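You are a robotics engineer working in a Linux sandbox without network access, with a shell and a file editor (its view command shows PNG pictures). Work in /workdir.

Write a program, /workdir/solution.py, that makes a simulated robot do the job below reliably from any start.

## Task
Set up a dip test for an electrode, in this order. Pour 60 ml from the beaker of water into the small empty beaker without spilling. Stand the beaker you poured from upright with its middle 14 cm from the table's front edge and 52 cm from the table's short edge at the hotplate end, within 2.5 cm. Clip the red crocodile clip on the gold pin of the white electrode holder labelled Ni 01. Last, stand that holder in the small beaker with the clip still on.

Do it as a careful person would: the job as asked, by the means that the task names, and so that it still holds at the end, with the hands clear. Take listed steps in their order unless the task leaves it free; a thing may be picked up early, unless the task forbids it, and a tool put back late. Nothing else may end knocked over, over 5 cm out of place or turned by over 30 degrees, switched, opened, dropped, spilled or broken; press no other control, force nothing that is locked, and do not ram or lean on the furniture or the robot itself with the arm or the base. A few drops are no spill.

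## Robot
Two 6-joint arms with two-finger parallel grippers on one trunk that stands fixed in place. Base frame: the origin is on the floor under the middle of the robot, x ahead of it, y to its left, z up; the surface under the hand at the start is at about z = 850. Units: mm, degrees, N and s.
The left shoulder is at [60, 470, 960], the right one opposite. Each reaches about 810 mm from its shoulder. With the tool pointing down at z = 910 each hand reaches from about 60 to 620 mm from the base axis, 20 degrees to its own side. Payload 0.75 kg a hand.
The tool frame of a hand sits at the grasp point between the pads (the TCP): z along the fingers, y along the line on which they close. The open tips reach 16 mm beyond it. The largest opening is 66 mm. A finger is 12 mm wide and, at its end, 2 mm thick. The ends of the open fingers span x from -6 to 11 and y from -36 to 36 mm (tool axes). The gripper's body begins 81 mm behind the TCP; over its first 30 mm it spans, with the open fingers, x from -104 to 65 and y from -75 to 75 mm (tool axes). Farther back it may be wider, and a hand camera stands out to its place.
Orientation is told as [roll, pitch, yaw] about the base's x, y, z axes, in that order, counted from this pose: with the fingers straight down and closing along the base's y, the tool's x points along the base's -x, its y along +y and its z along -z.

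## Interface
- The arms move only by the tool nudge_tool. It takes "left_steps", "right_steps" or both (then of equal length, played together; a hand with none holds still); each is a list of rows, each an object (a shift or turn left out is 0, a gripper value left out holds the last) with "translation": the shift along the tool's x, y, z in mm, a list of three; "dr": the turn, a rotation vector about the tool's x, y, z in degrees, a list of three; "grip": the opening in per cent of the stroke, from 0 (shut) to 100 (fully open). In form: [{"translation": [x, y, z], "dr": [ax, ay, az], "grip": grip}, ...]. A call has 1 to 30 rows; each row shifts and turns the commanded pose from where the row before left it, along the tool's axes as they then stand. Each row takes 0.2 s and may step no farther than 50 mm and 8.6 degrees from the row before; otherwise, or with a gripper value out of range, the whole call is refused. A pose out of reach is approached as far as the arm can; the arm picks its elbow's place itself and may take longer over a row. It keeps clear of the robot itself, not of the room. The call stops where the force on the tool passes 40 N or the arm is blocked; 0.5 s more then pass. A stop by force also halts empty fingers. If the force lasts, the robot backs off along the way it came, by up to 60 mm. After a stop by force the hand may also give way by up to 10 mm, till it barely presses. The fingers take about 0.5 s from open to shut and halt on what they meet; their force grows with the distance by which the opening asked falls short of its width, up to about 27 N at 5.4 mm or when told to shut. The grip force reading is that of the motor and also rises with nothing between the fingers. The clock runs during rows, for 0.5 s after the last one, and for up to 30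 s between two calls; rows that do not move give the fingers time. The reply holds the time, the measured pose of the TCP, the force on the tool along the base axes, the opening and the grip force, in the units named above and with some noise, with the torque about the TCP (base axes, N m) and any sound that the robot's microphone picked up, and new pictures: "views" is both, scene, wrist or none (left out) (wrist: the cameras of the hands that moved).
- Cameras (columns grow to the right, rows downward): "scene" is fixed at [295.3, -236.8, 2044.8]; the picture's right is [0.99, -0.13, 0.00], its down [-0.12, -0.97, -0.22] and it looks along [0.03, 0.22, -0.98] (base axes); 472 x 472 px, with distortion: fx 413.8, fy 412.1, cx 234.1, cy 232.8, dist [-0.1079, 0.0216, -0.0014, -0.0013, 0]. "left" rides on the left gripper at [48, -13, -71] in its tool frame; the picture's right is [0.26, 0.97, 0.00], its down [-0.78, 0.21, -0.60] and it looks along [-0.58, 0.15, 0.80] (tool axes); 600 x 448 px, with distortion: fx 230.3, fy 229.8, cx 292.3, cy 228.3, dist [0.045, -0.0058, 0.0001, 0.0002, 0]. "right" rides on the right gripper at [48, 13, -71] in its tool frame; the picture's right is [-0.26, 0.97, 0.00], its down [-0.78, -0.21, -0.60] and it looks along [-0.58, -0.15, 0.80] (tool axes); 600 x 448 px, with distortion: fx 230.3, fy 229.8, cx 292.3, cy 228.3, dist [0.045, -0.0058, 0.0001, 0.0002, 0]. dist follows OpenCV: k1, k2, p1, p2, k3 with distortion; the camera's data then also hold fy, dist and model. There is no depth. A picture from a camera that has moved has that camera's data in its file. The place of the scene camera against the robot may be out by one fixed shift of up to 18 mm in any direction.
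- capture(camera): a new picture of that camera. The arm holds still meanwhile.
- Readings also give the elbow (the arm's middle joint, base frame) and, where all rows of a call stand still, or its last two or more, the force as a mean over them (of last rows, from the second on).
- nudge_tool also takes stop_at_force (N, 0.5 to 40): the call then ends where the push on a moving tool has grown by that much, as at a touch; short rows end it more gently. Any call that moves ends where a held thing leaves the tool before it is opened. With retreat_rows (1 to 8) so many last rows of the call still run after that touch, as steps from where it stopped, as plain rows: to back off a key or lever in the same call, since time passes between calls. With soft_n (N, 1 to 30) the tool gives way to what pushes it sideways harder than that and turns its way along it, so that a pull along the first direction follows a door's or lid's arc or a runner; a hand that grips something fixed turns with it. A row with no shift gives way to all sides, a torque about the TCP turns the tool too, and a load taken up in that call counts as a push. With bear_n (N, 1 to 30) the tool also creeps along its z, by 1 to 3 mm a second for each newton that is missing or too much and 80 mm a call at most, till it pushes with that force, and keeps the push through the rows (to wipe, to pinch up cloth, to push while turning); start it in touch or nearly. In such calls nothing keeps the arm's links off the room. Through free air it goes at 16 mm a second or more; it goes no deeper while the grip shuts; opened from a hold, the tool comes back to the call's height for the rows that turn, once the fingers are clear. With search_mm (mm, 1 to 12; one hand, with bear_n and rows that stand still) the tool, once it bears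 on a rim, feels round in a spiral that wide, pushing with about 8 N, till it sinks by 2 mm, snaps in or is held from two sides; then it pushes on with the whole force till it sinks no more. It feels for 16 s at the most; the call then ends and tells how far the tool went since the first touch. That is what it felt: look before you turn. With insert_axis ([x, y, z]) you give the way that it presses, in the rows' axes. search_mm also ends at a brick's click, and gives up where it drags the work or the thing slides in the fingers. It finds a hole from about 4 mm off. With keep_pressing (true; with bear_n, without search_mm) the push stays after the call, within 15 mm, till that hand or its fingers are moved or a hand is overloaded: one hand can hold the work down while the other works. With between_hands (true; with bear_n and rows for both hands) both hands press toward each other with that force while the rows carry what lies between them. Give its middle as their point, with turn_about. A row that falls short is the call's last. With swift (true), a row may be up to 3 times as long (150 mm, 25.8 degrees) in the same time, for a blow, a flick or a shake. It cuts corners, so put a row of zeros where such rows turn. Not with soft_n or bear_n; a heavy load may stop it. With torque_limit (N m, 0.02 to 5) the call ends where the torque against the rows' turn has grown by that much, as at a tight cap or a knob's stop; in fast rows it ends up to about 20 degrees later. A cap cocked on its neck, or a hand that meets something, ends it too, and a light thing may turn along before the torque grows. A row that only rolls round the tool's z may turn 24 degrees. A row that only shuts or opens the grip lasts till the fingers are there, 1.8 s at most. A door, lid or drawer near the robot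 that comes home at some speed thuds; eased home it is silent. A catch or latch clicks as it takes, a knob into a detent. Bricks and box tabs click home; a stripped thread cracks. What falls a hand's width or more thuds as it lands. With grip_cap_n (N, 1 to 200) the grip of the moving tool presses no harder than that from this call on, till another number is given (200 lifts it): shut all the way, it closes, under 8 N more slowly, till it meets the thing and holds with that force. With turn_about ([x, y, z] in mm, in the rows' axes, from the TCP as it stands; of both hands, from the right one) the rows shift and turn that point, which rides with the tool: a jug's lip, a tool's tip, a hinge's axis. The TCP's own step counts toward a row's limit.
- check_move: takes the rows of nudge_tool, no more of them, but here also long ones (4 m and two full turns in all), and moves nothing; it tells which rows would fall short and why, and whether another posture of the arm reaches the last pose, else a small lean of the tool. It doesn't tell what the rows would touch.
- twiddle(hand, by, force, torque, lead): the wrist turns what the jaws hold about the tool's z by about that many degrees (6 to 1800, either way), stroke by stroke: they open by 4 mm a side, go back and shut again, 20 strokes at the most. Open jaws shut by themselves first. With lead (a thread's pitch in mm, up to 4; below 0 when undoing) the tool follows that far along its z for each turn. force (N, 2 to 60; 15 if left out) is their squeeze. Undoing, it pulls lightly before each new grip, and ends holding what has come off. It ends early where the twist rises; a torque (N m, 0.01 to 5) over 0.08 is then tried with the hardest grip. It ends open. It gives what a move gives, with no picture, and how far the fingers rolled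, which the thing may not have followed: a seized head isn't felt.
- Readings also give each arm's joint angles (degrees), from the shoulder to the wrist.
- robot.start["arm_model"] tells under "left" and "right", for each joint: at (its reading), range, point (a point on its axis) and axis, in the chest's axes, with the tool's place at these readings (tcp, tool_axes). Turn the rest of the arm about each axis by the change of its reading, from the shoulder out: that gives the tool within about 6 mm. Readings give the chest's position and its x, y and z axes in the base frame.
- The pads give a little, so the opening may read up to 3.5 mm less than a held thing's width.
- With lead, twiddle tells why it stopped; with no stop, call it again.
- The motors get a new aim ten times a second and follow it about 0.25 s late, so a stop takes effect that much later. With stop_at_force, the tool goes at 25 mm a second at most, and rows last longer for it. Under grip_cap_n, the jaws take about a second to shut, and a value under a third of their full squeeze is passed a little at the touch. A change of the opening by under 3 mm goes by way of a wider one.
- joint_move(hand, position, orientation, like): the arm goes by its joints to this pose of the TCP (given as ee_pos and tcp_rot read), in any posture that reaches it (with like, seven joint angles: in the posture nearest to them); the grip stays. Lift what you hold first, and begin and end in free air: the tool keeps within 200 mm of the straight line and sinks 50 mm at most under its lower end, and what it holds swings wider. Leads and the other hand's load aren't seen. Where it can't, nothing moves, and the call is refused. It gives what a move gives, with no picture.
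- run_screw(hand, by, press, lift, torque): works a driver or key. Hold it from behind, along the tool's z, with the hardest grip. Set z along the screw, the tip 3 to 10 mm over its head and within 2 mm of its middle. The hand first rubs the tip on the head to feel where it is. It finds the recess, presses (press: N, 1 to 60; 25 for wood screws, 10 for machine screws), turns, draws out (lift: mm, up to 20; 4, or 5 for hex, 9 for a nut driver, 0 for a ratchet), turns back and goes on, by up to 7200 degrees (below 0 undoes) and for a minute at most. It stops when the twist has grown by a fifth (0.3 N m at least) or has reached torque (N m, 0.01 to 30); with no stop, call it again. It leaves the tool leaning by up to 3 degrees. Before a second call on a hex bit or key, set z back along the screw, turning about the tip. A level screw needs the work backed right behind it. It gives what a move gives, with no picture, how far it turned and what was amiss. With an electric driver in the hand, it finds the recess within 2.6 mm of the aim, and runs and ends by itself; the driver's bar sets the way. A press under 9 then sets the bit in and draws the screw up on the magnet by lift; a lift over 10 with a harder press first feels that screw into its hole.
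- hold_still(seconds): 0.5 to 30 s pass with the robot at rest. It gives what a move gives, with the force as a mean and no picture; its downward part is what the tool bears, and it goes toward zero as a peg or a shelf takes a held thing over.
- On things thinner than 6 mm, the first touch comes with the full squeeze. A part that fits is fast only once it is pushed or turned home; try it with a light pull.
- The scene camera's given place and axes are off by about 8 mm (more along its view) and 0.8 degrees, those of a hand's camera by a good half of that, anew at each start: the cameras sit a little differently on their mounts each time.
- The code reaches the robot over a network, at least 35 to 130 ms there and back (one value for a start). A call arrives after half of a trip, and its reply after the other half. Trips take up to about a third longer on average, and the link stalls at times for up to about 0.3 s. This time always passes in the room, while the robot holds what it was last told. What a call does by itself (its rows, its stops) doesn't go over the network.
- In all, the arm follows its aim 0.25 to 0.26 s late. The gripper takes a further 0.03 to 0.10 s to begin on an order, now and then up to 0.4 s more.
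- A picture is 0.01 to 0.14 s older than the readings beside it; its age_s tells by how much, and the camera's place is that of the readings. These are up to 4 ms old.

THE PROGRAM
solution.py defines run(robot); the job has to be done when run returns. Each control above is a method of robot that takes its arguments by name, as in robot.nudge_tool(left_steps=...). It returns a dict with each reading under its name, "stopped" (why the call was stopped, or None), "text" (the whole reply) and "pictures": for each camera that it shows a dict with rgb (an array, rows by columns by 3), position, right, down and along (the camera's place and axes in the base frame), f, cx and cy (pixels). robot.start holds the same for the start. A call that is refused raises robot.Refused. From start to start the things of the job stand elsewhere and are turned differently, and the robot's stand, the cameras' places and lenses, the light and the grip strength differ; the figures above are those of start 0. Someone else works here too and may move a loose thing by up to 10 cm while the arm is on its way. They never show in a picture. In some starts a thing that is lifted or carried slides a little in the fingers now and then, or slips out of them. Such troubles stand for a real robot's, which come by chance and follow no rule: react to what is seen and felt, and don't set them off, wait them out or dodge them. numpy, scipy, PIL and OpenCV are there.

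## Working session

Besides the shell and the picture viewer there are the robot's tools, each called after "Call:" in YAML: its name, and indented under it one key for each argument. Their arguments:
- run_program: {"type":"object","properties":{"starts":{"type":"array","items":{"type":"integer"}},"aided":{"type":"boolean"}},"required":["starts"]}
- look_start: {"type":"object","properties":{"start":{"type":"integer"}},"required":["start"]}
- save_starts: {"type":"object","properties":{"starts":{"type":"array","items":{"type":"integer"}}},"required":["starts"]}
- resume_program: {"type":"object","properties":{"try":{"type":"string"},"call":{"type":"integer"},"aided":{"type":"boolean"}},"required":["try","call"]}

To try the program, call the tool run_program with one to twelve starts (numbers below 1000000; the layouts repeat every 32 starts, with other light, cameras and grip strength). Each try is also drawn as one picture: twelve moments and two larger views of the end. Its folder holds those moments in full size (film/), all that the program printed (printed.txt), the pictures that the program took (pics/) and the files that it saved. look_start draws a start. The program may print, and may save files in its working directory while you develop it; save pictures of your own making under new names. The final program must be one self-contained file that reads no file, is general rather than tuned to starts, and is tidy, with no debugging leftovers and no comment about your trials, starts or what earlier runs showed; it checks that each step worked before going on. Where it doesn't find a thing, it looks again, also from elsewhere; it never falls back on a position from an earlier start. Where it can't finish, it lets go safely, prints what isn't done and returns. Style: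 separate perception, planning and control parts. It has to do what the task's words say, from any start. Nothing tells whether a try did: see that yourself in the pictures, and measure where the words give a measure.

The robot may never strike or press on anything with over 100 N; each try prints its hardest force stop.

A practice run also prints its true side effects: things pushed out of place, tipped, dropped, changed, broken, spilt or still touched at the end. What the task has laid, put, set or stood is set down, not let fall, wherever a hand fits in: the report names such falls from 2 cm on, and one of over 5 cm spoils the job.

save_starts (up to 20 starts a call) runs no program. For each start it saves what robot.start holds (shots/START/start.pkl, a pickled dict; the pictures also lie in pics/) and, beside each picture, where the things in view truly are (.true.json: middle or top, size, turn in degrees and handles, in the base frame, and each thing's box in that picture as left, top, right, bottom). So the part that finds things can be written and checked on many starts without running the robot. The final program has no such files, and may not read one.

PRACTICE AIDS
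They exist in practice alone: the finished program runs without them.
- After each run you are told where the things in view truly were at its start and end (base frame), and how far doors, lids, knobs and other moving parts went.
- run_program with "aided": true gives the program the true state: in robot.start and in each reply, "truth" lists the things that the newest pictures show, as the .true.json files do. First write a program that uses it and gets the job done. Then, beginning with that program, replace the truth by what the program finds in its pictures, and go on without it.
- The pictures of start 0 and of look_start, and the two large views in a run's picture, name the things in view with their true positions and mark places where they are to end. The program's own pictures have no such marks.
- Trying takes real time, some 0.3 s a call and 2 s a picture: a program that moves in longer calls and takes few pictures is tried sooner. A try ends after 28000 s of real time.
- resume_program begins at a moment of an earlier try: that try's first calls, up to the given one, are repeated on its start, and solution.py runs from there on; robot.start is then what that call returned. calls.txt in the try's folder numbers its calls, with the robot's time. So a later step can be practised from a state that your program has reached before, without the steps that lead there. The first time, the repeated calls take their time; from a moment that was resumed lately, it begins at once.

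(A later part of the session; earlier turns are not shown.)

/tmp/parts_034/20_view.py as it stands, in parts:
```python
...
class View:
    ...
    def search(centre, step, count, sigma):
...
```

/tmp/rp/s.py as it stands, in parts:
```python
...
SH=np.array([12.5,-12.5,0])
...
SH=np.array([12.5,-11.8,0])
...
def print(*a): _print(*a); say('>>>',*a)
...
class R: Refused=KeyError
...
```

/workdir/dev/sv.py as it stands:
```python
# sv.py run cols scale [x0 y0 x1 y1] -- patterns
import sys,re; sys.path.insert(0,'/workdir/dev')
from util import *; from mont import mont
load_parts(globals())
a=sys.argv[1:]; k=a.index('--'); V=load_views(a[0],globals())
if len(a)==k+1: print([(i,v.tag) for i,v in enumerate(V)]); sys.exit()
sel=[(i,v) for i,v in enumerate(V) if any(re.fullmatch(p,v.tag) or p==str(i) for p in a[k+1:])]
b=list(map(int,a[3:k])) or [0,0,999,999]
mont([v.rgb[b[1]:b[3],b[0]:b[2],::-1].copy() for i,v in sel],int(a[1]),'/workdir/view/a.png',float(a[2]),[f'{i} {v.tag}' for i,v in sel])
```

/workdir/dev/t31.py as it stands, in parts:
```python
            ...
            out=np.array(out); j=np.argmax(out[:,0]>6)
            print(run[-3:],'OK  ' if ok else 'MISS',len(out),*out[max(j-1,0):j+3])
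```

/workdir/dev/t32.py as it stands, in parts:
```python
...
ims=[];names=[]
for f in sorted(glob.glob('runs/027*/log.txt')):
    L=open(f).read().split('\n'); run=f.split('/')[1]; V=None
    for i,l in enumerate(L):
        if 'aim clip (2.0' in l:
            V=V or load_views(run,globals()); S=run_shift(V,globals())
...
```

Call:
run_program:
  starts: [138,127,109,152,164,171,177,180,182,186,189,190]
  aided: true

```text
start 138: the program ran to its end; ended at 446 s after 271 calls; force stops 0; side effects: none; picture: runs/034_start138/film.png
truly, at the start (base frame, mm): rinse beaker middle [481.0, 123.0, 892.0], turned 96.0 degrees; small beaker middle [367.0, 66.0, 886.0], turned -100.0 degrees; optical table front edge top [425.0, 80.0, 850.0], turned -90.0 degrees; red crocodile clip middle [571.0, -171.0, 855.0], turned 0.0 degrees; electrode holder middle [491.0, -90.0, 856.0], turned -90.0 degrees
truly, at the end (base frame, mm): rinse beaker middle [432.0, 177.0, 892.0], turned -165.0 degrees; small beaker middle [367.0, 66.0, 886.0], turned -100.0 degrees; optical table front edge top [425.0, 80.0, 850.0], turned -90.0 degrees; notebook middle [430.0, -645.0, 856.0], turned -94.0 degrees; red lead middle [589.0, -245.0, 869.0]; medium stir bar middle [634.0, -585.0, 858.0], turned -96.0 degrees; long stir bar middle [650.0, -585.0, 858.0], turned -88.0 degrees; glass dish middle [650.0, -585.0, 856.0], turned -90.0 degrees
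truly, parts that move: stirring speed knob turns from 0 (shut) to 280 (open) degrees: 0 at the start, 0 to 0 on the way, 0 at the end; heat knob turns from 0 (shut) to 280 (open) degrees: 0 at the start, 0 to 0 on the way, 0 at the end; potentiostat power button slides from 0 (shut) to 2 (open) mm: -0 at the start, -0 to -0 on the way, -0 at the end; potentiostat run button slides from 0 (shut) to 2 (open) mm: -0 at the start, -0 to -0 on the way, -0 at the end
  !! 206 None snap ['heard: snap']
The dip test is set up.
calls 271 views 80

start 127: the program ran to its end; ended at 330 s after 199 calls; force stops 0; side effects: none; picture: runs/034_start127/film.png
truly, at the start (base frame, mm): rinse beaker middle [402.0, 236.0, 892.0], turned 33.0 degrees; small beaker middle [386.0, 24.0, 886.0], turned -68.0 degrees; optical table front edge top [325.0, 130.0, 850.0], turned -90.0 degrees; red crocodile clip middle [471.0, -121.0, 855.0], turned 0.0 degrees; electrode holder middle [391.0, -40.0, 856.0], turned -90.0 degrees
truly, at the end (base frame, mm): rinse beaker middle [330.0, 221.0, 892.0], turned 29.0 degrees; small beaker middle [386.0, 24.0, 886.0], turned -68.0 degrees; optical table front edge top [325.0, 130.0, 850.0], turned -90.0 degrees; red crocodile clip middle [390.0, -23.0, 972.0], turned 180.0 degrees; electrode holder middle [389.0, 13.0, 907.0], turned 162.0 degrees; notebook middle [330.0, -595.0, 856.0], turned -94.0 degrees; glass dish middle [550.0, -535.0, 856.0], turned -90.0 degrees; red lead middle [511.0, -202.0, 865.0]; marker pen middle [495.0, -650.0, 859.0], turned -84.0 degrees
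truly, parts that move: heat knob turns from 0 (shut) to 280 (open) degrees: 0 at the start, 0 to 0 on the way, 0 at the end; stirring speed knob turns from 0 (shut) to 280 (open) degrees: 0 at the start, 0 to 0 on the way, 0 at the end
  !! 140 None snap ['heard: snap']
The dip test is set up.
calls 199 views 63

start 109: the program ran to its end; ended at 495 s after 309 calls; force stops 0; side effects: none; picture: runs/034_start109/film.png
truly, at the start (base frame, mm): rinse beaker middle [464.0, 191.0, 892.0], turned 83.0 degrees; small beaker middle [410.0, -20.0, 886.0], turned -15.0 degrees; optical table front edge top [375.0, 80.0, 850.0], turned -90.0 degrees; red crocodile clip middle [521.0, -171.0, 855.0], turned 0.0 degrees; electrode holder middle [441.0, -90.0, 856.0], turned -90.0 degrees
truly, at the end (base frame, mm): rinse beaker middle [377.0, 171.0, 892.0], turned 42.0 degrees; small beaker middle [410.0, -20.0, 886.0], turned -15.0 degrees; optical table front edge top [375.0, 80.0, 850.0], turned -90.0 degrees; red crocodile clip middle [409.0, -68.0, 969.0], turned -173.0 degrees; electrode holder middle [412.0, -30.0, 906.0], turned -105.0 degrees; red lead middle [561.0, -284.0, 865.0]; notebook middle [380.0, -645.0, 856.0], turned -94.0 degrees; medium stir bar middle [584.0, -585.0, 858.0], turned -96.0 degrees; long stir bar middle [600.0, -585.0, 858.0], turned -88.0 degrees; glass dish middle [600.0, -585.0, 856.0], turned -90.0 degrees; short stir bar middle [616.0, -585.0, 858.0], turned -80.0 degrees; marker pen middle [545.0, -700.0, 859.0], turned -84.0 degrees
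truly, parts that move: heat knob turns from 0 (shut) to 280 (open) degrees: 0 at the start, 0 to 0 on the way, 0 at the end; stirring speed knob turns from 0 (shut) to 280 (open) degrees: 0 at the start, 0 to 0 on the way, 0 at the end
Could not pour 60 ml into the small beaker: the beaker has slipped in the fingers.
  !! 215 None snap ['heard: snap']
The dip test is set up.
calls 309 views 91

start 152: the program ran to its end; ended at 414 s after 244 calls; force stops 0; side effects: none; picture: runs/034_start152/film.png
truly, at the start (base frame, mm): rinse beaker middle [490.0, 202.0, 892.0], turned 154.0 degrees; small beaker middle [382.0, 81.0, 886.0], turned -167.0 degrees; optical table front edge top [375.0, 80.0, 850.0], turned -90.0 degrees; red crocodile clip middle [521.0, -171.0, 855.0], turned 0.0 degrees; electrode holder middle [441.0, -90.0, 856.0], turned -90.0 degrees
truly, at the end (base frame, mm): rinse beaker middle [386.0, 175.0, 892.0], turned -150.0 degrees; small beaker middle [382.0, 81.0, 886.0], turned -167.0 degrees; optical table front edge top [375.0, 80.0, 850.0], turned -90.0 degrees; red crocodile clip middle [387.0, 35.0, 972.0], turned -180.0 degrees; electrode holder middle [383.0, 70.0, 907.0], turned -159.0 degrees; notebook middle [380.0, -645.0, 856.0], turned -94.0 degrees; red lead middle [556.0, -244.0, 865.0]; glass dish middle [600.0, -585.0, 856.0], turned -90.0 degrees; marker pen middle [545.0, -700.0, 859.0], turned -84.0 degrees
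truly, parts that move: heat knob turns from 0 (shut) to 280 (open) degrees: 0 at the start, 0 to 0 on the way, 0 at the end; stirring speed knob turns from 0 (shut) to 280 (open) degrees: 0 at the start, 0 to 0 on the way, 0 at the end
  !! 184 None snap ['heard: snap']
The dip test is set up.
calls 244 views 73

start 164: the program ran to its end; ended at 393 s after 240 calls; force stops 0; side effects: none; picture: runs/034_start164/film.png
truly, at the start (base frame, mm): rinse beaker middle [481.0, 176.0, 892.0], turned -124.0 degrees; small beaker middle [373.0, 31.0, 886.0], turned 78.0 degrees; optical table front edge top [375.0, 130.0, 850.0], turned -90.0 degrees; red crocodile clip middle [521.0, -121.0, 855.0], turned 0.0 degrees; electrode holder middle [441.0, -40.0, 856.0], turned -90.0 degrees
truly, at the end (base frame, mm): rinse beaker middle [384.0, 226.0, 892.0], turned -134.0 degrees; small beaker middle [373.0, 31.0, 886.0], turned 78.0 degrees; optical table front edge top [375.0, 130.0, 850.0], turned -90.0 degrees; red crocodile clip middle [358.0, -15.0, 970.0], turned 170.0 degrees; electrode holder middle [371.0, 21.0, 907.0], turned 152.0 degrees; notebook middle [380.0, -595.0, 856.0], turned -94.0 degrees; red lead middle [523.0, -201.0, 865.0]; medium stir bar middle [584.0, -535.0, 858.0], turned -96.0 degrees; long stir bar middle [600.0, -535.0, 858.0], turned -88.0 degrees; glass dish middle [600.0, -535.0, 856.0], turned -90.0 degrees; short stir bar middle [616.0, -535.0, 858.0], turned -80.0 degrees; marker pen middle [545.0, -650.0, 859.0], turned -84.0 degrees
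truly, parts that move: heat knob turns from 0 (shut) to 280 (open) degrees: 0 at the start, 0 to 0 on the way, 0 at the end; stirring speed knob turns from 0 (shut) to 280 (open) degrees: 0 at the start, 0 to 0 on the way, 0 at the end; potentiostat power button slides from 0 (shut) to 2 (open) mm: -0 at the start, -0 to -0 on the way, -0 at the end; potentiostat run button slides from 0 (shut) to 2 (open) mm: -0 at the start, -0 to -0 on the way, -0 at the end
  !! 182 None snap ['heard: snap']
The dip test is set up.
calls 240 views 77

start 171: the program ran to its end; ended at 417 s after 258 calls; force stops 0; side effects: none; picture: runs/034_start171/film.png
truly, at the start (base frame, mm): rinse beaker middle [509.0, 95.0, 892.0], turned 115.0 degrees; small beaker middle [413.0, 14.0, 886.0], turned 159.0 degrees; optical table front edge top [375.0, 30.0, 850.0], turned -90.0 degrees; red crocodile clip middle [521.0, -221.0, 855.0], turned 0.0 degrees; electrode holder middle [441.0, -140.0, 856.0], turned -90.0 degrees
truly, at the end (base frame, mm): rinse beaker middle [385.0, 127.0, 892.0], turned -135.0 degrees; small beaker middle [413.0, 14.0, 886.0], turned 160.0 degrees; optical table front edge top [375.0, 30.0, 850.0], turned -90.0 degrees; red crocodile clip middle [419.0, -34.0, 971.0], turned -166.0 degrees; electrode holder middle [417.0, 3.0, 907.0], turned -159.0 degrees; red lead middle [563.0, -302.0, 865.0]; notebook middle [380.0, -695.0, 856.0], turned -94.0 degrees; glass dish middle [600.0, -635.0, 856.0], turned -90.0 degrees
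truly, parts that move: heat knob turns from 0 (shut) to 280 (open) degrees: 0 at the start, 0 to 0 on the way, 0 at the end; stirring speed knob turns from 0 (shut) to 280 (open) degrees: 0 at the start, 0 to 0 on the way, 0 at the end; potentiostat power button slides from 0 (shut) to 2 (open) mm: -0 at the start, -0 to -0 on the way, -0 at the end; potentiostat run button slides from 0 (shut) to 2 (open) mm: -0 at the start, -0 to -0 on the way, -0 at the end
  !! 193 None snap ['heard: snap']
The dip test is set up.
calls 258 views 74

start 177: the program ran to its end; ended at 416 s after 249 calls; force stops 0; side effects: none; picture: runs/034_start177/film.png
truly, at the start (base frame, mm): rinse beaker middle [503.0, 144.0, 892.0], turned 95.0 degrees; small beaker middle [443.0, -34.0, 886.0], turned 17.0 degrees; optical table front edge top [375.0, 30.0, 850.0], turned -90.0 degrees; red crocodile clip middle [521.0, -221.0, 855.0], turned 0.0 degrees; electrode holder middle [441.0, -140.0, 856.0], turned -90.0 degrees
truly, at the end (base frame, mm): rinse beaker middle [382.0, 126.0, 892.0], turned -120.0 degrees; small beaker middle [443.0, -35.0, 886.0], turned 17.0 degrees; optical table front edge top [375.0, 30.0, 850.0], turned -90.0 degrees; red crocodile clip middle [440.0, -84.0, 970.0], turned -173.0 degrees; electrode holder middle [444.0, -46.0, 907.0], turned -151.0 degrees; notebook middle [380.0, -695.0, 856.0], turned -94.0 degrees; red lead middle [569.0, -280.0, 866.0]; long stir bar middle [600.0, -635.0, 858.0], turned -88.0 degrees; glass dish middle [600.0, -635.0, 856.0], turned -90.0 degrees
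truly, parts that move: heat knob turns from 0 (shut) to 280 (open) degrees: 0 at the start, 0 to 0 on the way, 0 at the end; stirring speed knob turns from 0 (shut) to 280 (open) degrees: 0 at the start, 0 to 0 on the way, 0 at the end; potentiostat power button slides from 0 (shut) to 2 (open) mm: -0 at the start, -0 to -0 on the way, -0 at the end; potentiostat run button slides from 0 (shut) to 2 (open) mm: -0 at the start, -0 to -0 on the way, -0 at the end
  !! 187 None snap ['heard: snap']
The dip test is set up.
calls 249 views 73

start 180: the program ran to its end; ended at 350 s after 210 calls; force stops 0; side effects: none; picture: runs/034_start180/film.png
truly, at the start (base frame, mm): rinse beaker middle [539.0, 224.0, 892.0], turned -148.0 degrees; small beaker middle [516.0, -26.0, 886.0], turned 172.0 degrees; optical table front edge top [425.0, 80.0, 850.0], turned -90.0 degrees; red crocodile clip middle [571.0, -171.0, 855.0], turned 0.0 degrees; electrode holder middle [491.0, -90.0, 856.0], turned -90.0 degrees
truly, at the end (base frame, mm): rinse beaker middle [434.0, 177.0, 892.0], turned -135.0 degrees; small beaker middle [495.0, 25.0, 886.0], turned 173.0 degrees; optical table front edge top [425.0, 80.0, 850.0], turned -90.0 degrees; red crocodile clip middle [499.0, -22.0, 972.0], turned 180.0 degrees; electrode holder middle [497.0, 14.0, 907.0], turned -160.0 degrees; notebook middle [430.0, -645.0, 856.0], turned -94.0 degrees; red lead middle [620.0, -268.0, 865.0]; glass dish middle [650.0, -585.0, 856.0], turned -90.0 degrees
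truly, parts that move: stirring speed knob turns from 0 (shut) to 280 (open) degrees: 0 at the start, 0 to 0 on the way, 0 at the end; heat knob turns from 0 (shut) to 280 (open) degrees: 0 at the start, 0 to 0 on the way, 0 at the end; potentiostat power button slides from 0 (shut) to 2 (open) mm: -0 at the start, -0 to -0 on the way, -0 at the end; potentiostat run button slides from 0 (shut) to 2 (open) mm: -0 at the start, -0 to -0 on the way, -0 at the end
  !! 153 None snap ['heard: snap']
The dip test is set up.
calls 210 views 66

start 182: the program ran to its end; ended at 360 s after 223 calls; force stops 0; side effects: none; picture: runs/034_start182/film.png
truly, at the start (base frame, mm): rinse beaker middle [555.0, 143.0, 892.0], turned -106.0 degrees; small beaker middle [475.0, 20.0, 886.0], turned 80.0 degrees; optical table front edge top [425.0, 80.0, 850.0], turned -90.0 degrees; red crocodile clip middle [571.0, -171.0, 855.0], turned 0.0 degrees; electrode holder middle [491.0, -90.0, 856.0], turned -90.0 degrees
truly, at the end (base frame, mm): rinse beaker middle [435.0, 176.0, 892.0], turned -138.0 degrees; small beaker middle [475.0, 19.0, 886.0], turned 80.0 degrees; optical table front edge top [425.0, 80.0, 850.0], turned -90.0 degrees; red crocodile clip middle [468.0, -29.0, 971.0], turned -176.0 degrees; electrode holder middle [473.0, 8.0, 907.0], turned -153.0 degrees; notebook middle [430.0, -645.0, 856.0], turned -94.0 degrees; red lead middle [614.0, -272.0, 866.0]
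truly, parts that move: stirring speed knob turns from 0 (shut) to 280 (open) degrees: 0 at the start, 0 to 0 on the way, 0 at the end; heat knob turns from 0 (shut) to 280 (open) degrees: 0 at the start, 0 to 0 on the way, 0 at the end; potentiostat power button slides from 0 (shut) to 2 (open) mm: -0 at the start, -0 to -0 on the way, -0 at the end; potentiostat run button slides from 0 (shut) to 2 (open) mm: -0 at the start, -0 to -0 on the way, -0 at the end
  !! 159 None snap ['heard: snap']
The dip test is set up.
calls 223 views 66

start 186: the program ran to its end; ended at 314 s after 205 calls; force stops 0; side effects: none; picture: runs/034_start186/film.png
truly, at the start (base frame, mm): rinse beaker middle [434.0, 195.0, 892.0], turned -148.0 degrees; small beaker middle [322.0, 131.0, 886.0], turned -59.0 degrees; optical table front edge top [375.0, 130.0, 850.0], turned -90.0 degrees; red crocodile clip middle [521.0, -121.0, 855.0], turned 0.0 degrees; electrode holder middle [441.0, -40.0, 856.0], turned -90.0 degrees
truly, at the end (base frame, mm): rinse beaker middle [384.0, 224.0, 892.0], turned -149.0 degrees; small beaker middle [322.0, 131.0, 886.0], turned -59.0 degrees; optical table front edge top [375.0, 130.0, 850.0], turned -90.0 degrees; red crocodile clip middle [314.0, 100.0, 983.0], turned -177.0 degrees; electrode holder middle [321.0, 119.0, 912.0], turned 159.0 degrees; notebook middle [380.0, -595.0, 856.0], turned -94.0 degrees; red lead middle [540.0, -189.0, 869.0]; glass dish middle [600.0, -535.0, 856.0], turned -90.0 degrees; marker pen middle [545.0, -650.0, 859.0], turned -84.0 degrees
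truly, parts that move: heat knob turns from 0 (shut) to 280 (open) degrees: 0 at the start, 0 to 0 on the way, 0 at the end; stirring speed knob turns from 0 (shut) to 280 (open) degrees: 0 at the start, 0 to 0 on the way, 0 at the end; potentiostat power button slides from 0 (shut) to 2 (open) mm: -0 at the start, -0 to -0 on the way, -0 at the end; potentiostat run button slides from 0 (shut) to 2 (open) mm: -0 at the start, -0 to -0 on the way, -0 at the end
  !! 141 None snap ['heard: snap']
The dip test is set up.
calls 205 views 63

start 189: the program ran to its end; ended at 351 s after 209 calls; force stops 0; side effects: none; picture: runs/034_start189/film.png
truly, at the start (base frame, mm): rinse beaker middle [494.0, 177.0, 892.0], turned -49.0 degrees; small beaker middle [449.0, 68.0, 886.0], turned 153.0 degrees; optical table front edge top [375.0, 80.0, 850.0], turned -90.0 degrees; red crocodile clip middle [521.0, -171.0, 855.0], turned 0.0 degrees; electrode holder middle [441.0, -90.0, 856.0], turned -90.0 degrees
truly, at the end (base frame, mm): rinse beaker middle [383.0, 174.0, 892.0], turned -58.0 degrees; small beaker middle [405.0, 92.0, 886.0], turned 155.0 degrees; optical table front edge top [375.0, 80.0, 850.0], turned -90.0 degrees; red crocodile clip middle [407.0, 45.0, 972.0], turned 179.0 degrees; electrode holder middle [407.0, 81.0, 907.0], turned -178.0 degrees; notebook middle [380.0, -645.0, 856.0], turned -94.0 degrees; red lead middle [562.0, -243.0, 866.0]; long stir bar middle [600.0, -585.0, 858.0], turned -88.0 degrees; glass dish middle [600.0, -585.0, 856.0], turned -90.0 degrees; short stir bar middle [616.0, -585.0, 858.0], turned -80.0 degrees
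truly, parts that move: heat knob turns from 0 (shut) to 280 (open) degrees: 0 at the start, 0 to 0 on the way, 0 at the end; stirring speed knob turns from 0 (shut) to 280 (open) degrees: 0 at the start, 0 to 0 on the way, 0 at the end
Could not pour 60 ml into the small beaker: the small beaker didn't stay in its place.
  !! 148 None snap ['heard: snap']
The dip test is set up.
calls 209 views 73

start 190: the program ran to its end; ended at 324 s after 208 calls; force stops 0; side effects: none; picture: runs/034_start190/film.png
truly, at the start (base frame, mm): rinse beaker middle [420.0, 230.0, 892.0], turned -105.0 degrees; small beaker middle [358.0, 25.0, 886.0], turned -140.0 degrees; optical table front edge top [375.0, 80.0, 850.0], turned -90.0 degrees; red crocodile clip middle [521.0, -171.0, 855.0], turned 0.0 degrees; electrode holder middle [441.0, -90.0, 856.0], turned -90.0 degrees
truly, at the end (base frame, mm): rinse beaker middle [382.0, 176.0, 892.0], turned -105.0 degrees; small beaker middle [314.0, 66.0, 886.0], turned -141.0 degrees; optical table front edge top [375.0, 80.0, 850.0], turned -90.0 degrees; red crocodile clip middle [306.0, 33.0, 983.0], turned -177.0 degrees; electrode holder middle [313.0, 52.0, 912.0], turned -166.0 degrees; red lead middle [537.0, -244.0, 868.0]; notebook middle [380.0, -645.0, 856.0], turned -94.0 degrees; medium stir bar middle [584.0, -585.0, 858.0], turned -96.0 degrees; long stir bar middle [600.0, -585.0, 858.0], turned -88.0 degrees; glass dish middle [600.0, -585.0, 856.0], turned -90.0 degrees; short stir bar middle [616.0, -585.0, 858.0], turned -80.0 degrees; marker pen middle [545.0, -700.0, 859.0], turned -84.0 degrees
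truly, parts that move: heat knob turns from 0 (shut) to 280 (open) degrees: 0 at the start, 0 to 0 on the way, 0 at the end; stirring speed knob turns from 0 (shut) to 280 (open) degrees: 0 at the start, 0 to 0 on the way, 0 at the end
  !! 144 None snap ['heard: snap']
The dip test is set up.
calls 208 views 66
```

View /workdir/runs/034_start186/film.png

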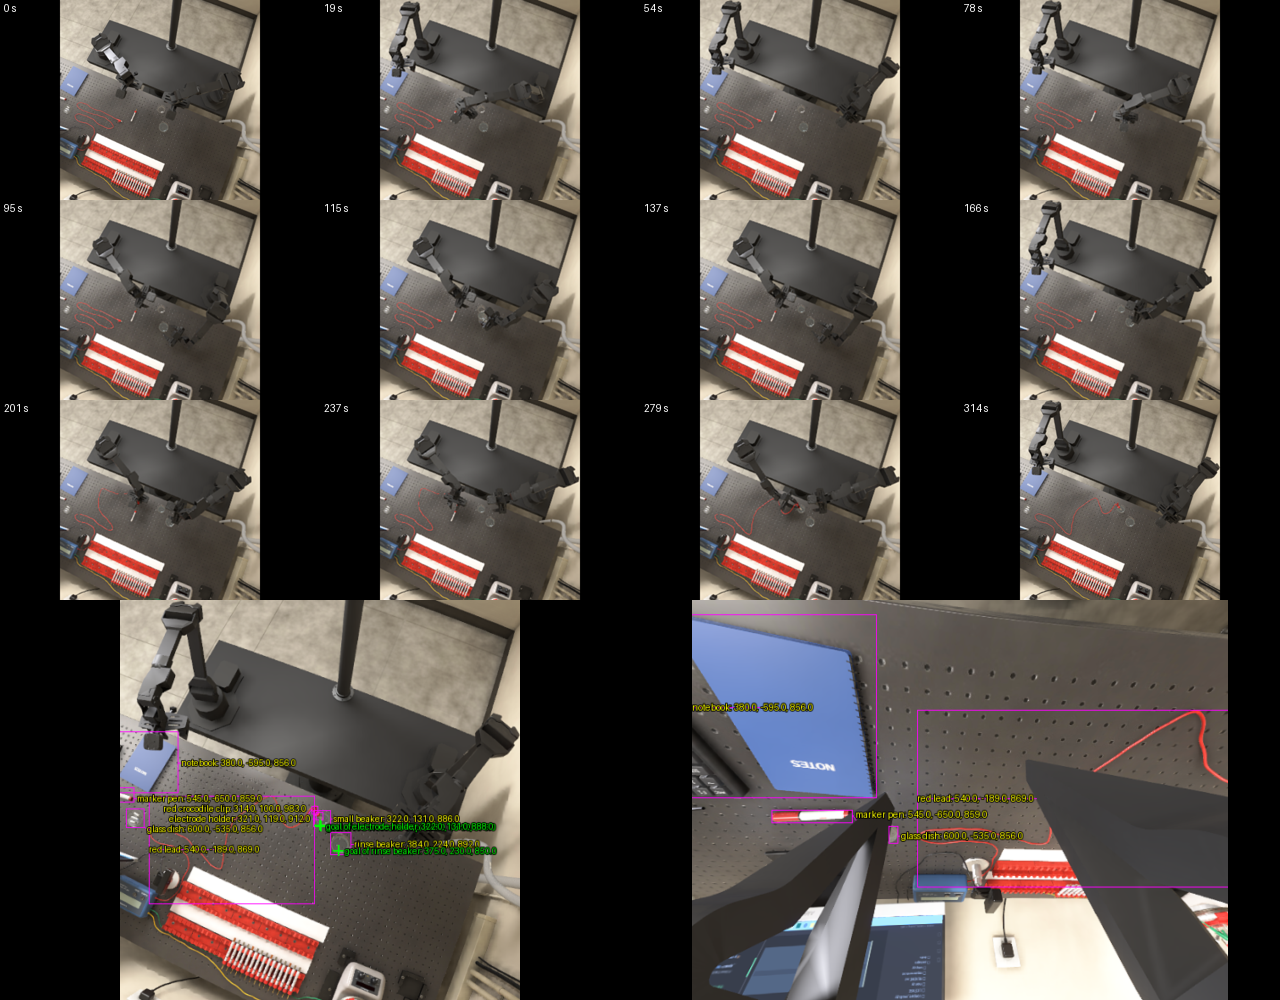

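```bash
cd /workdir && cat > dev/chk.py <<'E'
import sys,re,glob,pickle
for f in sorted(sum([glob.glob('runs/%s*/log.txt'%p) for p in sys.argv[1:]],[])):
    L=open(f).read().split('\n'); R=pickle.load(open(f.replace('log.txt','rec.pkl'),'rb'))
    usual=set(R[0][1])|{'stopped','text','taken','truth','heard','pictures'}
    odd=[(i,k) for i,(c,d) in enumerate(R) for k in d if k not in usual and 'allow a turn' not in k]
    heard=[(i,d['heard']) for i,(c,d) in enumerate(R) if d.get('heard')]
    print(f.split('/')[1],'small',[l.split()[5] for l in L if 'water small' in l][1:],'big',[l.split()[6] for l in L if 'water beaker of' in l][-2:],'aims',sum('aim clip' in l for l in L),'pin',[l.split()[5] for l in L if 'clip on pin' in l],'in',[l.split()[4] for l in L if 'in beaker' in l],'slid',sum('SLID' in l for l in L),heard,odd[:5])
E
python dev/chk.py 034
```

```text
034_start109 small ['0.0', '60.9'] big ['92.1', '91.3'] aims 3 pin ['0.07', '0.04', '0.35', '0.34', '0.29'] in ['0.23'] slid 1 [(215, 'snap')] [(49, 'left_mean force'), (49, 'right_mean force'), (50, 'left_mean force'), (50, 'right_mean force'), (60, 'left_mean force')]
034_start127 small ['65.6'] big ['86.5', '87.2'] aims 3 pin ['0.07', '0.38', '0.27'] in ['0.16'] slid 1 [(140, 'snap')] [(49, 'left_mean force'), (49, 'right_mean force'), (50, 'left_mean force'), (50, 'right_mean force'), (84, 'left_mean force')]
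034_start138 small ['0.0', '61.2'] big ['89.1', '89.1'] aims 9 pin ['0.05', '0.33', '0.31'] in ['0.20'] slid 0 [(206, 'snap')] [(52, 'left_mean force'), (52, 'right_mean force'), (53, 'left_mean force'), (53, 'right_mean force'), (67, 'left_mean force')]
034_start152 small ['0.0', '57.5'] big ['93.6', '92.9'] aims 3 pin ['0.07', '0.40', '0.29'] in ['0.24'] slid 0 [(184, 'snap')] [(54, 'left_mean force'), (54, 'right_mean force'), (55, 'left_mean force'), (55, 'right_mean force'), (63, 'left_mean force')]
034_start164 small ['54.7', '67.0'] big ['86.5', '87.8'] aims 3 pin ['0.06', '0.04', '0.38', '0.24'] in ['0.15'] slid 1 [(182, 'snap')] [(54, 'left_mean force'), (54, 'right_mean force'), (55, 'left_mean force'), (55, 'right_mean force'), (96, 'left_mean force')]
034_start171 small ['0.0', '58.9'] big ['90.8', '90.6'] aims 3 pin ['0.06', '0.38', '0.27'] in ['0.24'] slid 0 [(193, 'snap')] [(54, 'left_mean force'), (54, 'right_mean force'), (55, 'left_mean force'), (55, 'right_mean force'), (69, 'left_mean force')]
034_start177 small ['0.0', '59.3'] big ['90.5', '91.4'] aims 3 pin ['0.05', '0.41', '0.30'] in ['0.22'] slid 0 [(187, 'snap')] [(53, 'left_mean force'), (53, 'right_mean force'), (54, 'left_mean force'), (54, 'right_mean force'), (69, 'left_mean force')]
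034_start180 small ['61.8'] big ['88.5', '89.1'] aims 3 pin ['0.04', '0.38', '0.32'] in ['0.22'] slid 0 [(153, 'snap')] [(60, 'left_mean force'), (60, 'right_mean force'), (61, 'left_mean force'), (61, 'right_mean force'), (97, 'left_mean force')]
034_start182 small ['59.9'] big ['89.7', '90.9'] aims 6 pin ['0.06', '0.37', '0.27'] in ['0.22'] slid 0 [(159, 'snap')] [(50, 'left_mean force'), (50, 'right_mean force'), (51, 'left_mean force'), (51, 'right_mean force'), (87, 'left_mean force')]
034_start186 small ['63.6'] big ['88.4', '87.5'] aims 3 pin ['0.05', '0.38', '0.32'] in ['0.19'] slid 0 [(141, 'snap')] [(54, 'left_mean force'), (54, 'right_mean force'), (55, 'left_mean force'), (55, 'right_mean force'), (86, 'left_mean force')]
034_start189 small ['0.0', '58.3', '61.0'] big ['88.8', '89.5'] aims 3 pin ['0.05', '0.37', '0.28'] in ['0.21'] slid 0 [(148, 'snap')] [(60, 'left_mean force'), (60, 'right_mean force'), (61, 'left_mean force'), (61, 'right_mean force'), (92, 'left_mean force')]
034_start190 small ['58.9'] big ['93.0', '92.4'] aims 3 pin ['0.06', '0.35', '0.31'] in ['0.18'] slid 1 [(144, 'snap')] [(56, 'left_mean force'), (56, 'right_mean force'), (57, 'left_mean force'), (57, 'right_mean force'), (91, 'left_mean force')]
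```

```bash
cd /workdir && cat > /tmp/a.py <<'E'
import sys,re,glob,pickle,numpy as np
for f in sorted(glob.glob('runs/034*/log.txt')):
    l=[x for x in open(f) if 'edges' in x][0]; w=l.split(); SH=np.array(re.search(r'SH \[([^\]]*)\]',l).group(1).split(),float)
    V=pickle.load(open(f.replace('log.txt','views.pkl'),'rb')); e=[v['truth'].get('optical table front edge') for v in V][-1]
    print(f[5:17],float(w[2])-SH[0]-(e['centre'][0]-140),float(w[3])-SH[1]-(e['centre'][1]+620),end=' | ')
print(e)
E
python /tmp/a.py; grep -n "def table_edge" -A22 parts/20_view.py; python dev/sv.py 034_start186 2 1.3 -- 1 2
```

```text
165:def table_edge(views, outward):
166-    """How far along a level direction the table ends: at the first clear line beyond its last holes."""
167-    holes = [view.on_level(view.holes, 0) for view in views if len(view.holes)]
168-    holes = np.vstack([spots[cKDTree(spots).query(spots, k=3)[0][:, 2] < 1.15 * HOLE_PITCH] for spots in holes])
169-    rows, counts = np.unique(np.round(holes @ outward / HOLE_PITCH), return_counts=True)
170-    last = rows[counts >= 3].max() * HOLE_PITCH
171-    along = np.cross(UP, outward)
172-    span = holes[holes @ outward > last - 2.5 * HOLE_PITCH] @ along
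173-    offsets = last + np.arange(10.0, 80.0)
174-    strip = offsets[:, None, None] * outward + np.arange(span.min(), span.max(), 3.0)[:, None] * along + TABLE_Z * UP
175-    steps = seen = 0
176-    for view in views:
177-        light = blurred(view.channels["light"], 0.7)
178-        step = abs(view.sample(light, strip + 1.5 * outward) - view.sample(light, strip - 1.5 * outward))
179-        near = np.linalg.norm(strip - view.pose.pos, axis=-1) < 2 * (view.pose.pos[2] - TABLE_Z)
180-        clear = near & view.sees(strip + 3 * outward) & view.sees(strip - 3 * outward)
181-        steps, seen = steps + (clear * step / (step + 0.1)).sum(1), seen + clear.sum(1)
182-    clearness = steps / (seen + 5)
183-    lines = (clearness == ndimage.maximum_filter1d(clearness, 7)) & (clearness > max(0.25, 0.6 * clearness.max()))
184-    return float(offsets[lines][0]) if lines.any() else None
185-
186-
187-# ---- the hand's own fingersTraceback (most recent call last):
  File "/tmp/a.py", line 5, in <module>
    print(f[5:17],float(w[2])-SH[0]-(e['centre'][0]-140),float(w[3])-SH[1]-(e['centre'][1]+620),end=' | ')
                                     ~^^^^^^^^^^
KeyError: 'centre'
```

View /workdir/view/a.png

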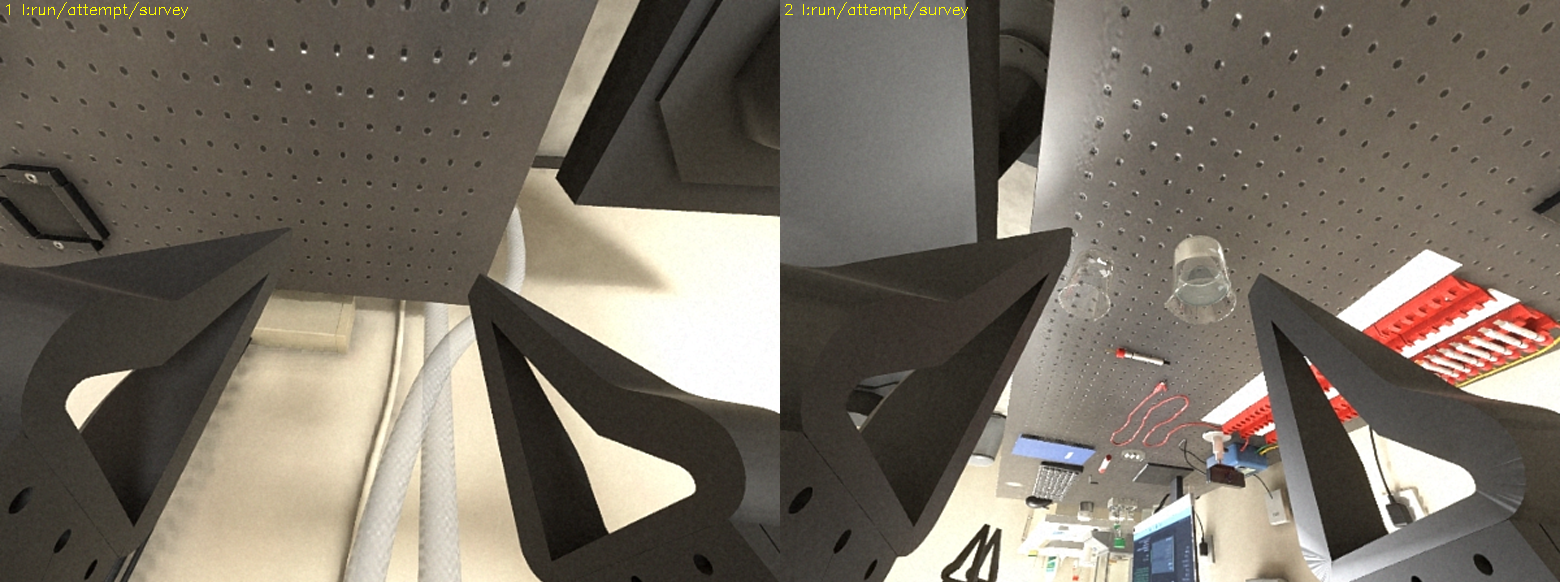

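```bash
cd /workdir && sed -i "s/runs\/027\*/runs\/'+sys.argv[1]+'*/; s/'aim clip (2.0'/'aim clip (2.0,)'/" dev/t32.py && python dev/t32.py 034; sed -i 's/\*out\[max(j-1,0):j+3\]/" ".join("%.0f:%.1f,%.1f"%tuple(o) for o in out)/' dev/t31.py; python dev/t31.py 034; grep "aim clip" runs/034_start138/log.txt runs/034_start182/log.txt | cut -c14-200
```

```text
109 OK   8 4:2.4,1.8 7:2.0,1.6 10:1.7,1.4 13:1.9,1.3 16:3.9,1.2 19:1.5,1.2 22:1.5,1.6 25:4.3,1.3
127 OK   8 3:-1.0,0.1 5:-1.7,-0.3 7:-1.6,-1.4 11:-1.0,-0.6 14:-1.8,-0.6 16:-2.8,-0.2 21:-0.7,-0.7 23:-2.2,-0.7
138 MISS 10 -0:0.0,-0.2 3:0.6,-0.1 6:-2.6,0.2 10:-0.1,-0.9 12:-0.2,-0.5 17:-0.5,0.4 18:-1.5,-1.1 21:-2.3,-0.0 26:0.3,-0.5 -5:-0.7,-3.6
138 MISS 10 2:0.9,0.4 4:0.3,-1.4 7:-0.7,-1.1 11:-1.9,-1.1 15:-0.6,-1.3 16:-0.9,-0.6 20:-0.3,-1.0 22:-2.7,-1.1 26:-3.2,-1.2 -5:-0.1,-4.8
138 OK   8 5:0.4,0.2 8:-1.0,0.3 11:-0.6,0.3 15:-0.3,-0.4 18:-0.8,-0.9 19:-1.4,-1.3 24:-1.1,-0.5 25:-1.5,-0.8
152 OK   8 3:0.5,-0.0 5:-0.0,0.0 9:-0.9,-0.0 12:-0.8,-1.2 16:0.1,-0.1 18:-0.0,-0.8 21:-0.9,-1.1 23:-1.5,-0.9
164 OK   9 3:-1.9,-1.4 6:-0.8,-0.8 8:0.1,-1.2 11:-0.1,-0.6 15:-1.5,-1.8 19:0.2,-0.2 21:-1.1,-1.1 24:-0.8,-2.1 26:-1.0,-0.5
171 OK   8 3:0.3,-0.1 5:0.1,-0.2 9:-0.1,0.4 12:-0.3,0.3 15:0.1,0.1 18:-1.3,-0.0 20:-1.8,-0.4 24:-1.3,-0.3
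177 OK   8 2:-1.2,-0.3 3:-1.5,0.9 6:-2.3,0.5 9:-2.5,-0.0 13:-0.5,0.6 16:-2.2,0.2 18:-2.6,0.5 21:-2.4,-0.1
180 OK   8 2:2.3,-0.4 7:1.0,0.6 8:1.4,-0.3 12:2.5,-0.6 15:1.8,-0.9 18:2.5,0.2 21:2.4,0.2 24:2.8,-0.0
182 MISS 10 2:-0.5,-1.3 6:-0.6,-0.5 10:-3.1,-0.6 12:-2.4,-0.5 14:-2.2,-1.0 18:-1.4,-0.6 21:-1.4,-0.2 25:-0.9,-0.8 27:-3.4,-0.1 -5:-2.0,-5.9
182 OK   9 2:0.5,-1.2 4:1.0,-1.3 7:-1.1,0.6 10:-0.2,0.3 13:-2.1,-0.7 16:-0.5,-0.6 18:-1.8,-1.0 22:-1.1,-0.6 26:-0.6,0.5
186 OK   7 4:-1.5,-0.2 8:0.6,0.3 11:0.0,0.5 13:0.1,-0.2 17:-1.2,0.3 20:-2.7,-0.3 22:-1.6,-0.1
189 OK   8 3:1.0,-0.0 7:1.0,0.3 10:0.0,-0.5 13:-0.1,-0.3 16:-0.2,-0.4 19:-0.1,-0.5 21:0.6,-0.9 24:0.4,-0.7
190 OK   7 -0:-2.3,-3.2 3:-0.8,-2.5 7:-1.5,-3.7 9:-2.1,-3.5 10:-1.8,-3.0 15:-4.0,-4.6 19:-2.7,-3.8
t138/log.txt:[164]   aim clip (6.0,) v56 err [-1.7 -0.3  0.5] tilt 87.8/88 az 0/-89.0 holder err [-1.3 -2.1  0.4] tilt 88.0/88 az 0/-90.0
t138/log.txt:[166]   aim clip (3.0,) v57 err [-2.9  0.   0.3] tilt 87.7/88 az 0/-89.0 holder err [ 0.3 -2.   0.4] tilt 88.0/88 az -0/-90.0
t138/log.txt:[168]   aim clip (2.0,) v58 err [-2.4 -0.8  0.3] tilt 88.1/88 az -0/-89.0 holder err [-1.3 -2.   0.4] tilt 88.0/88 az -0/-90.0
t138/log.txt:[179]   aim clip (15.0,) v59 err [-2.8 -0.9 -0.3] tilt 88.1/88 az -0/-89.0 holder err [-3.3 -2.3  0.4] tilt 88.0/88 az -3/-92.0
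t138/log.txt:[181]   aim clip (3.0,) v60 err [-2.3 -0.4  0.7] tilt 88.2/88 az -3/-92.0 holder err [-1.3 -2.5  0.4] tilt 88.0/88 az -2/-92.0
t138/log.txt:[183]   aim clip (2.0,) v61 err [-2.  -0.   0.4] tilt 88.0/88 az -2/-91.0 holder err [-1.5 -2.4  0.4] tilt 88.0/88 az -2/-92.0
t138/log.txt:[194]   aim clip (15.0,) v62 err [-1.4 -0.5 -0.3] tilt 88.0/88 az -2/-91.0 holder err [-2.7 -1.9  0.4] tilt 88.0/88 az -4/-93.0
t138/log.txt:[196]   aim clip (3.0,) v63 err [-0.8 -0.2 -0.3] tilt 88.3/89 az -4/-93.0 holder err [-3.6 -1.8  0.4] tilt 88.0/88 az -4/-93.0
t138/log.txt:[198]   aim clip (2.0,) v64 err [-1.6 -0.  -0.1] tilt 87.8/88 az -4/-94.0 holder err [-2.  -1.8  0.4] tilt 88.0/88 az -4/-93.0
t182/log.txt:[131]   aim clip (6.0,) v45 err [ 2.6 -0.5 -0.4] tilt 88.0/88 az 1/-89.0 holder err [-0.3 -1.9  0.4] tilt 88.0/88 az 0/-90.0
t182/log.txt:[133]   aim clip (3.0,) v46 err [ 1.2 -0.7 -0.5] tilt 87.9/88 az -0/-90.0 holder err [ 1.3 -1.7  0.4] tilt 88.0/88 az -0/-90.0
t182/log.txt:[135]   aim clip (2.0,) v47 err [ 2. -1. -1.] tilt 88.1/88 az 0/-89.0 holder err [ 1.1 -1.7  0.4] tilt 88.0/88 az -0/-90.0
t182/log.txt:[146]   aim clip (15.0,) v48 err [ 2.  -1.3 -1.4] tilt 87.8/88 az -1/-90.0 holder err [-1.3 -2.5  0.4] tilt 88.0/88 az -1/-90.0
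t182/log.txt:[148]   aim clip (3.0,) v49 err [ 1.6 -1.1 -1.3] tilt 88.4/89 az -1/-91.0 holder err [-0.3 -2.2  0.4] tilt 88.0/88 az -1/-90.0
t182/log.txt:[150]   aim clip (2.0,) v50 err [ 1.5 -1.  -0.7] tilt 88.1/88 az -1/-91.0 holder err [-1.2 -2.2  0.4] tilt 88.0/88 az -1/-90.0
```

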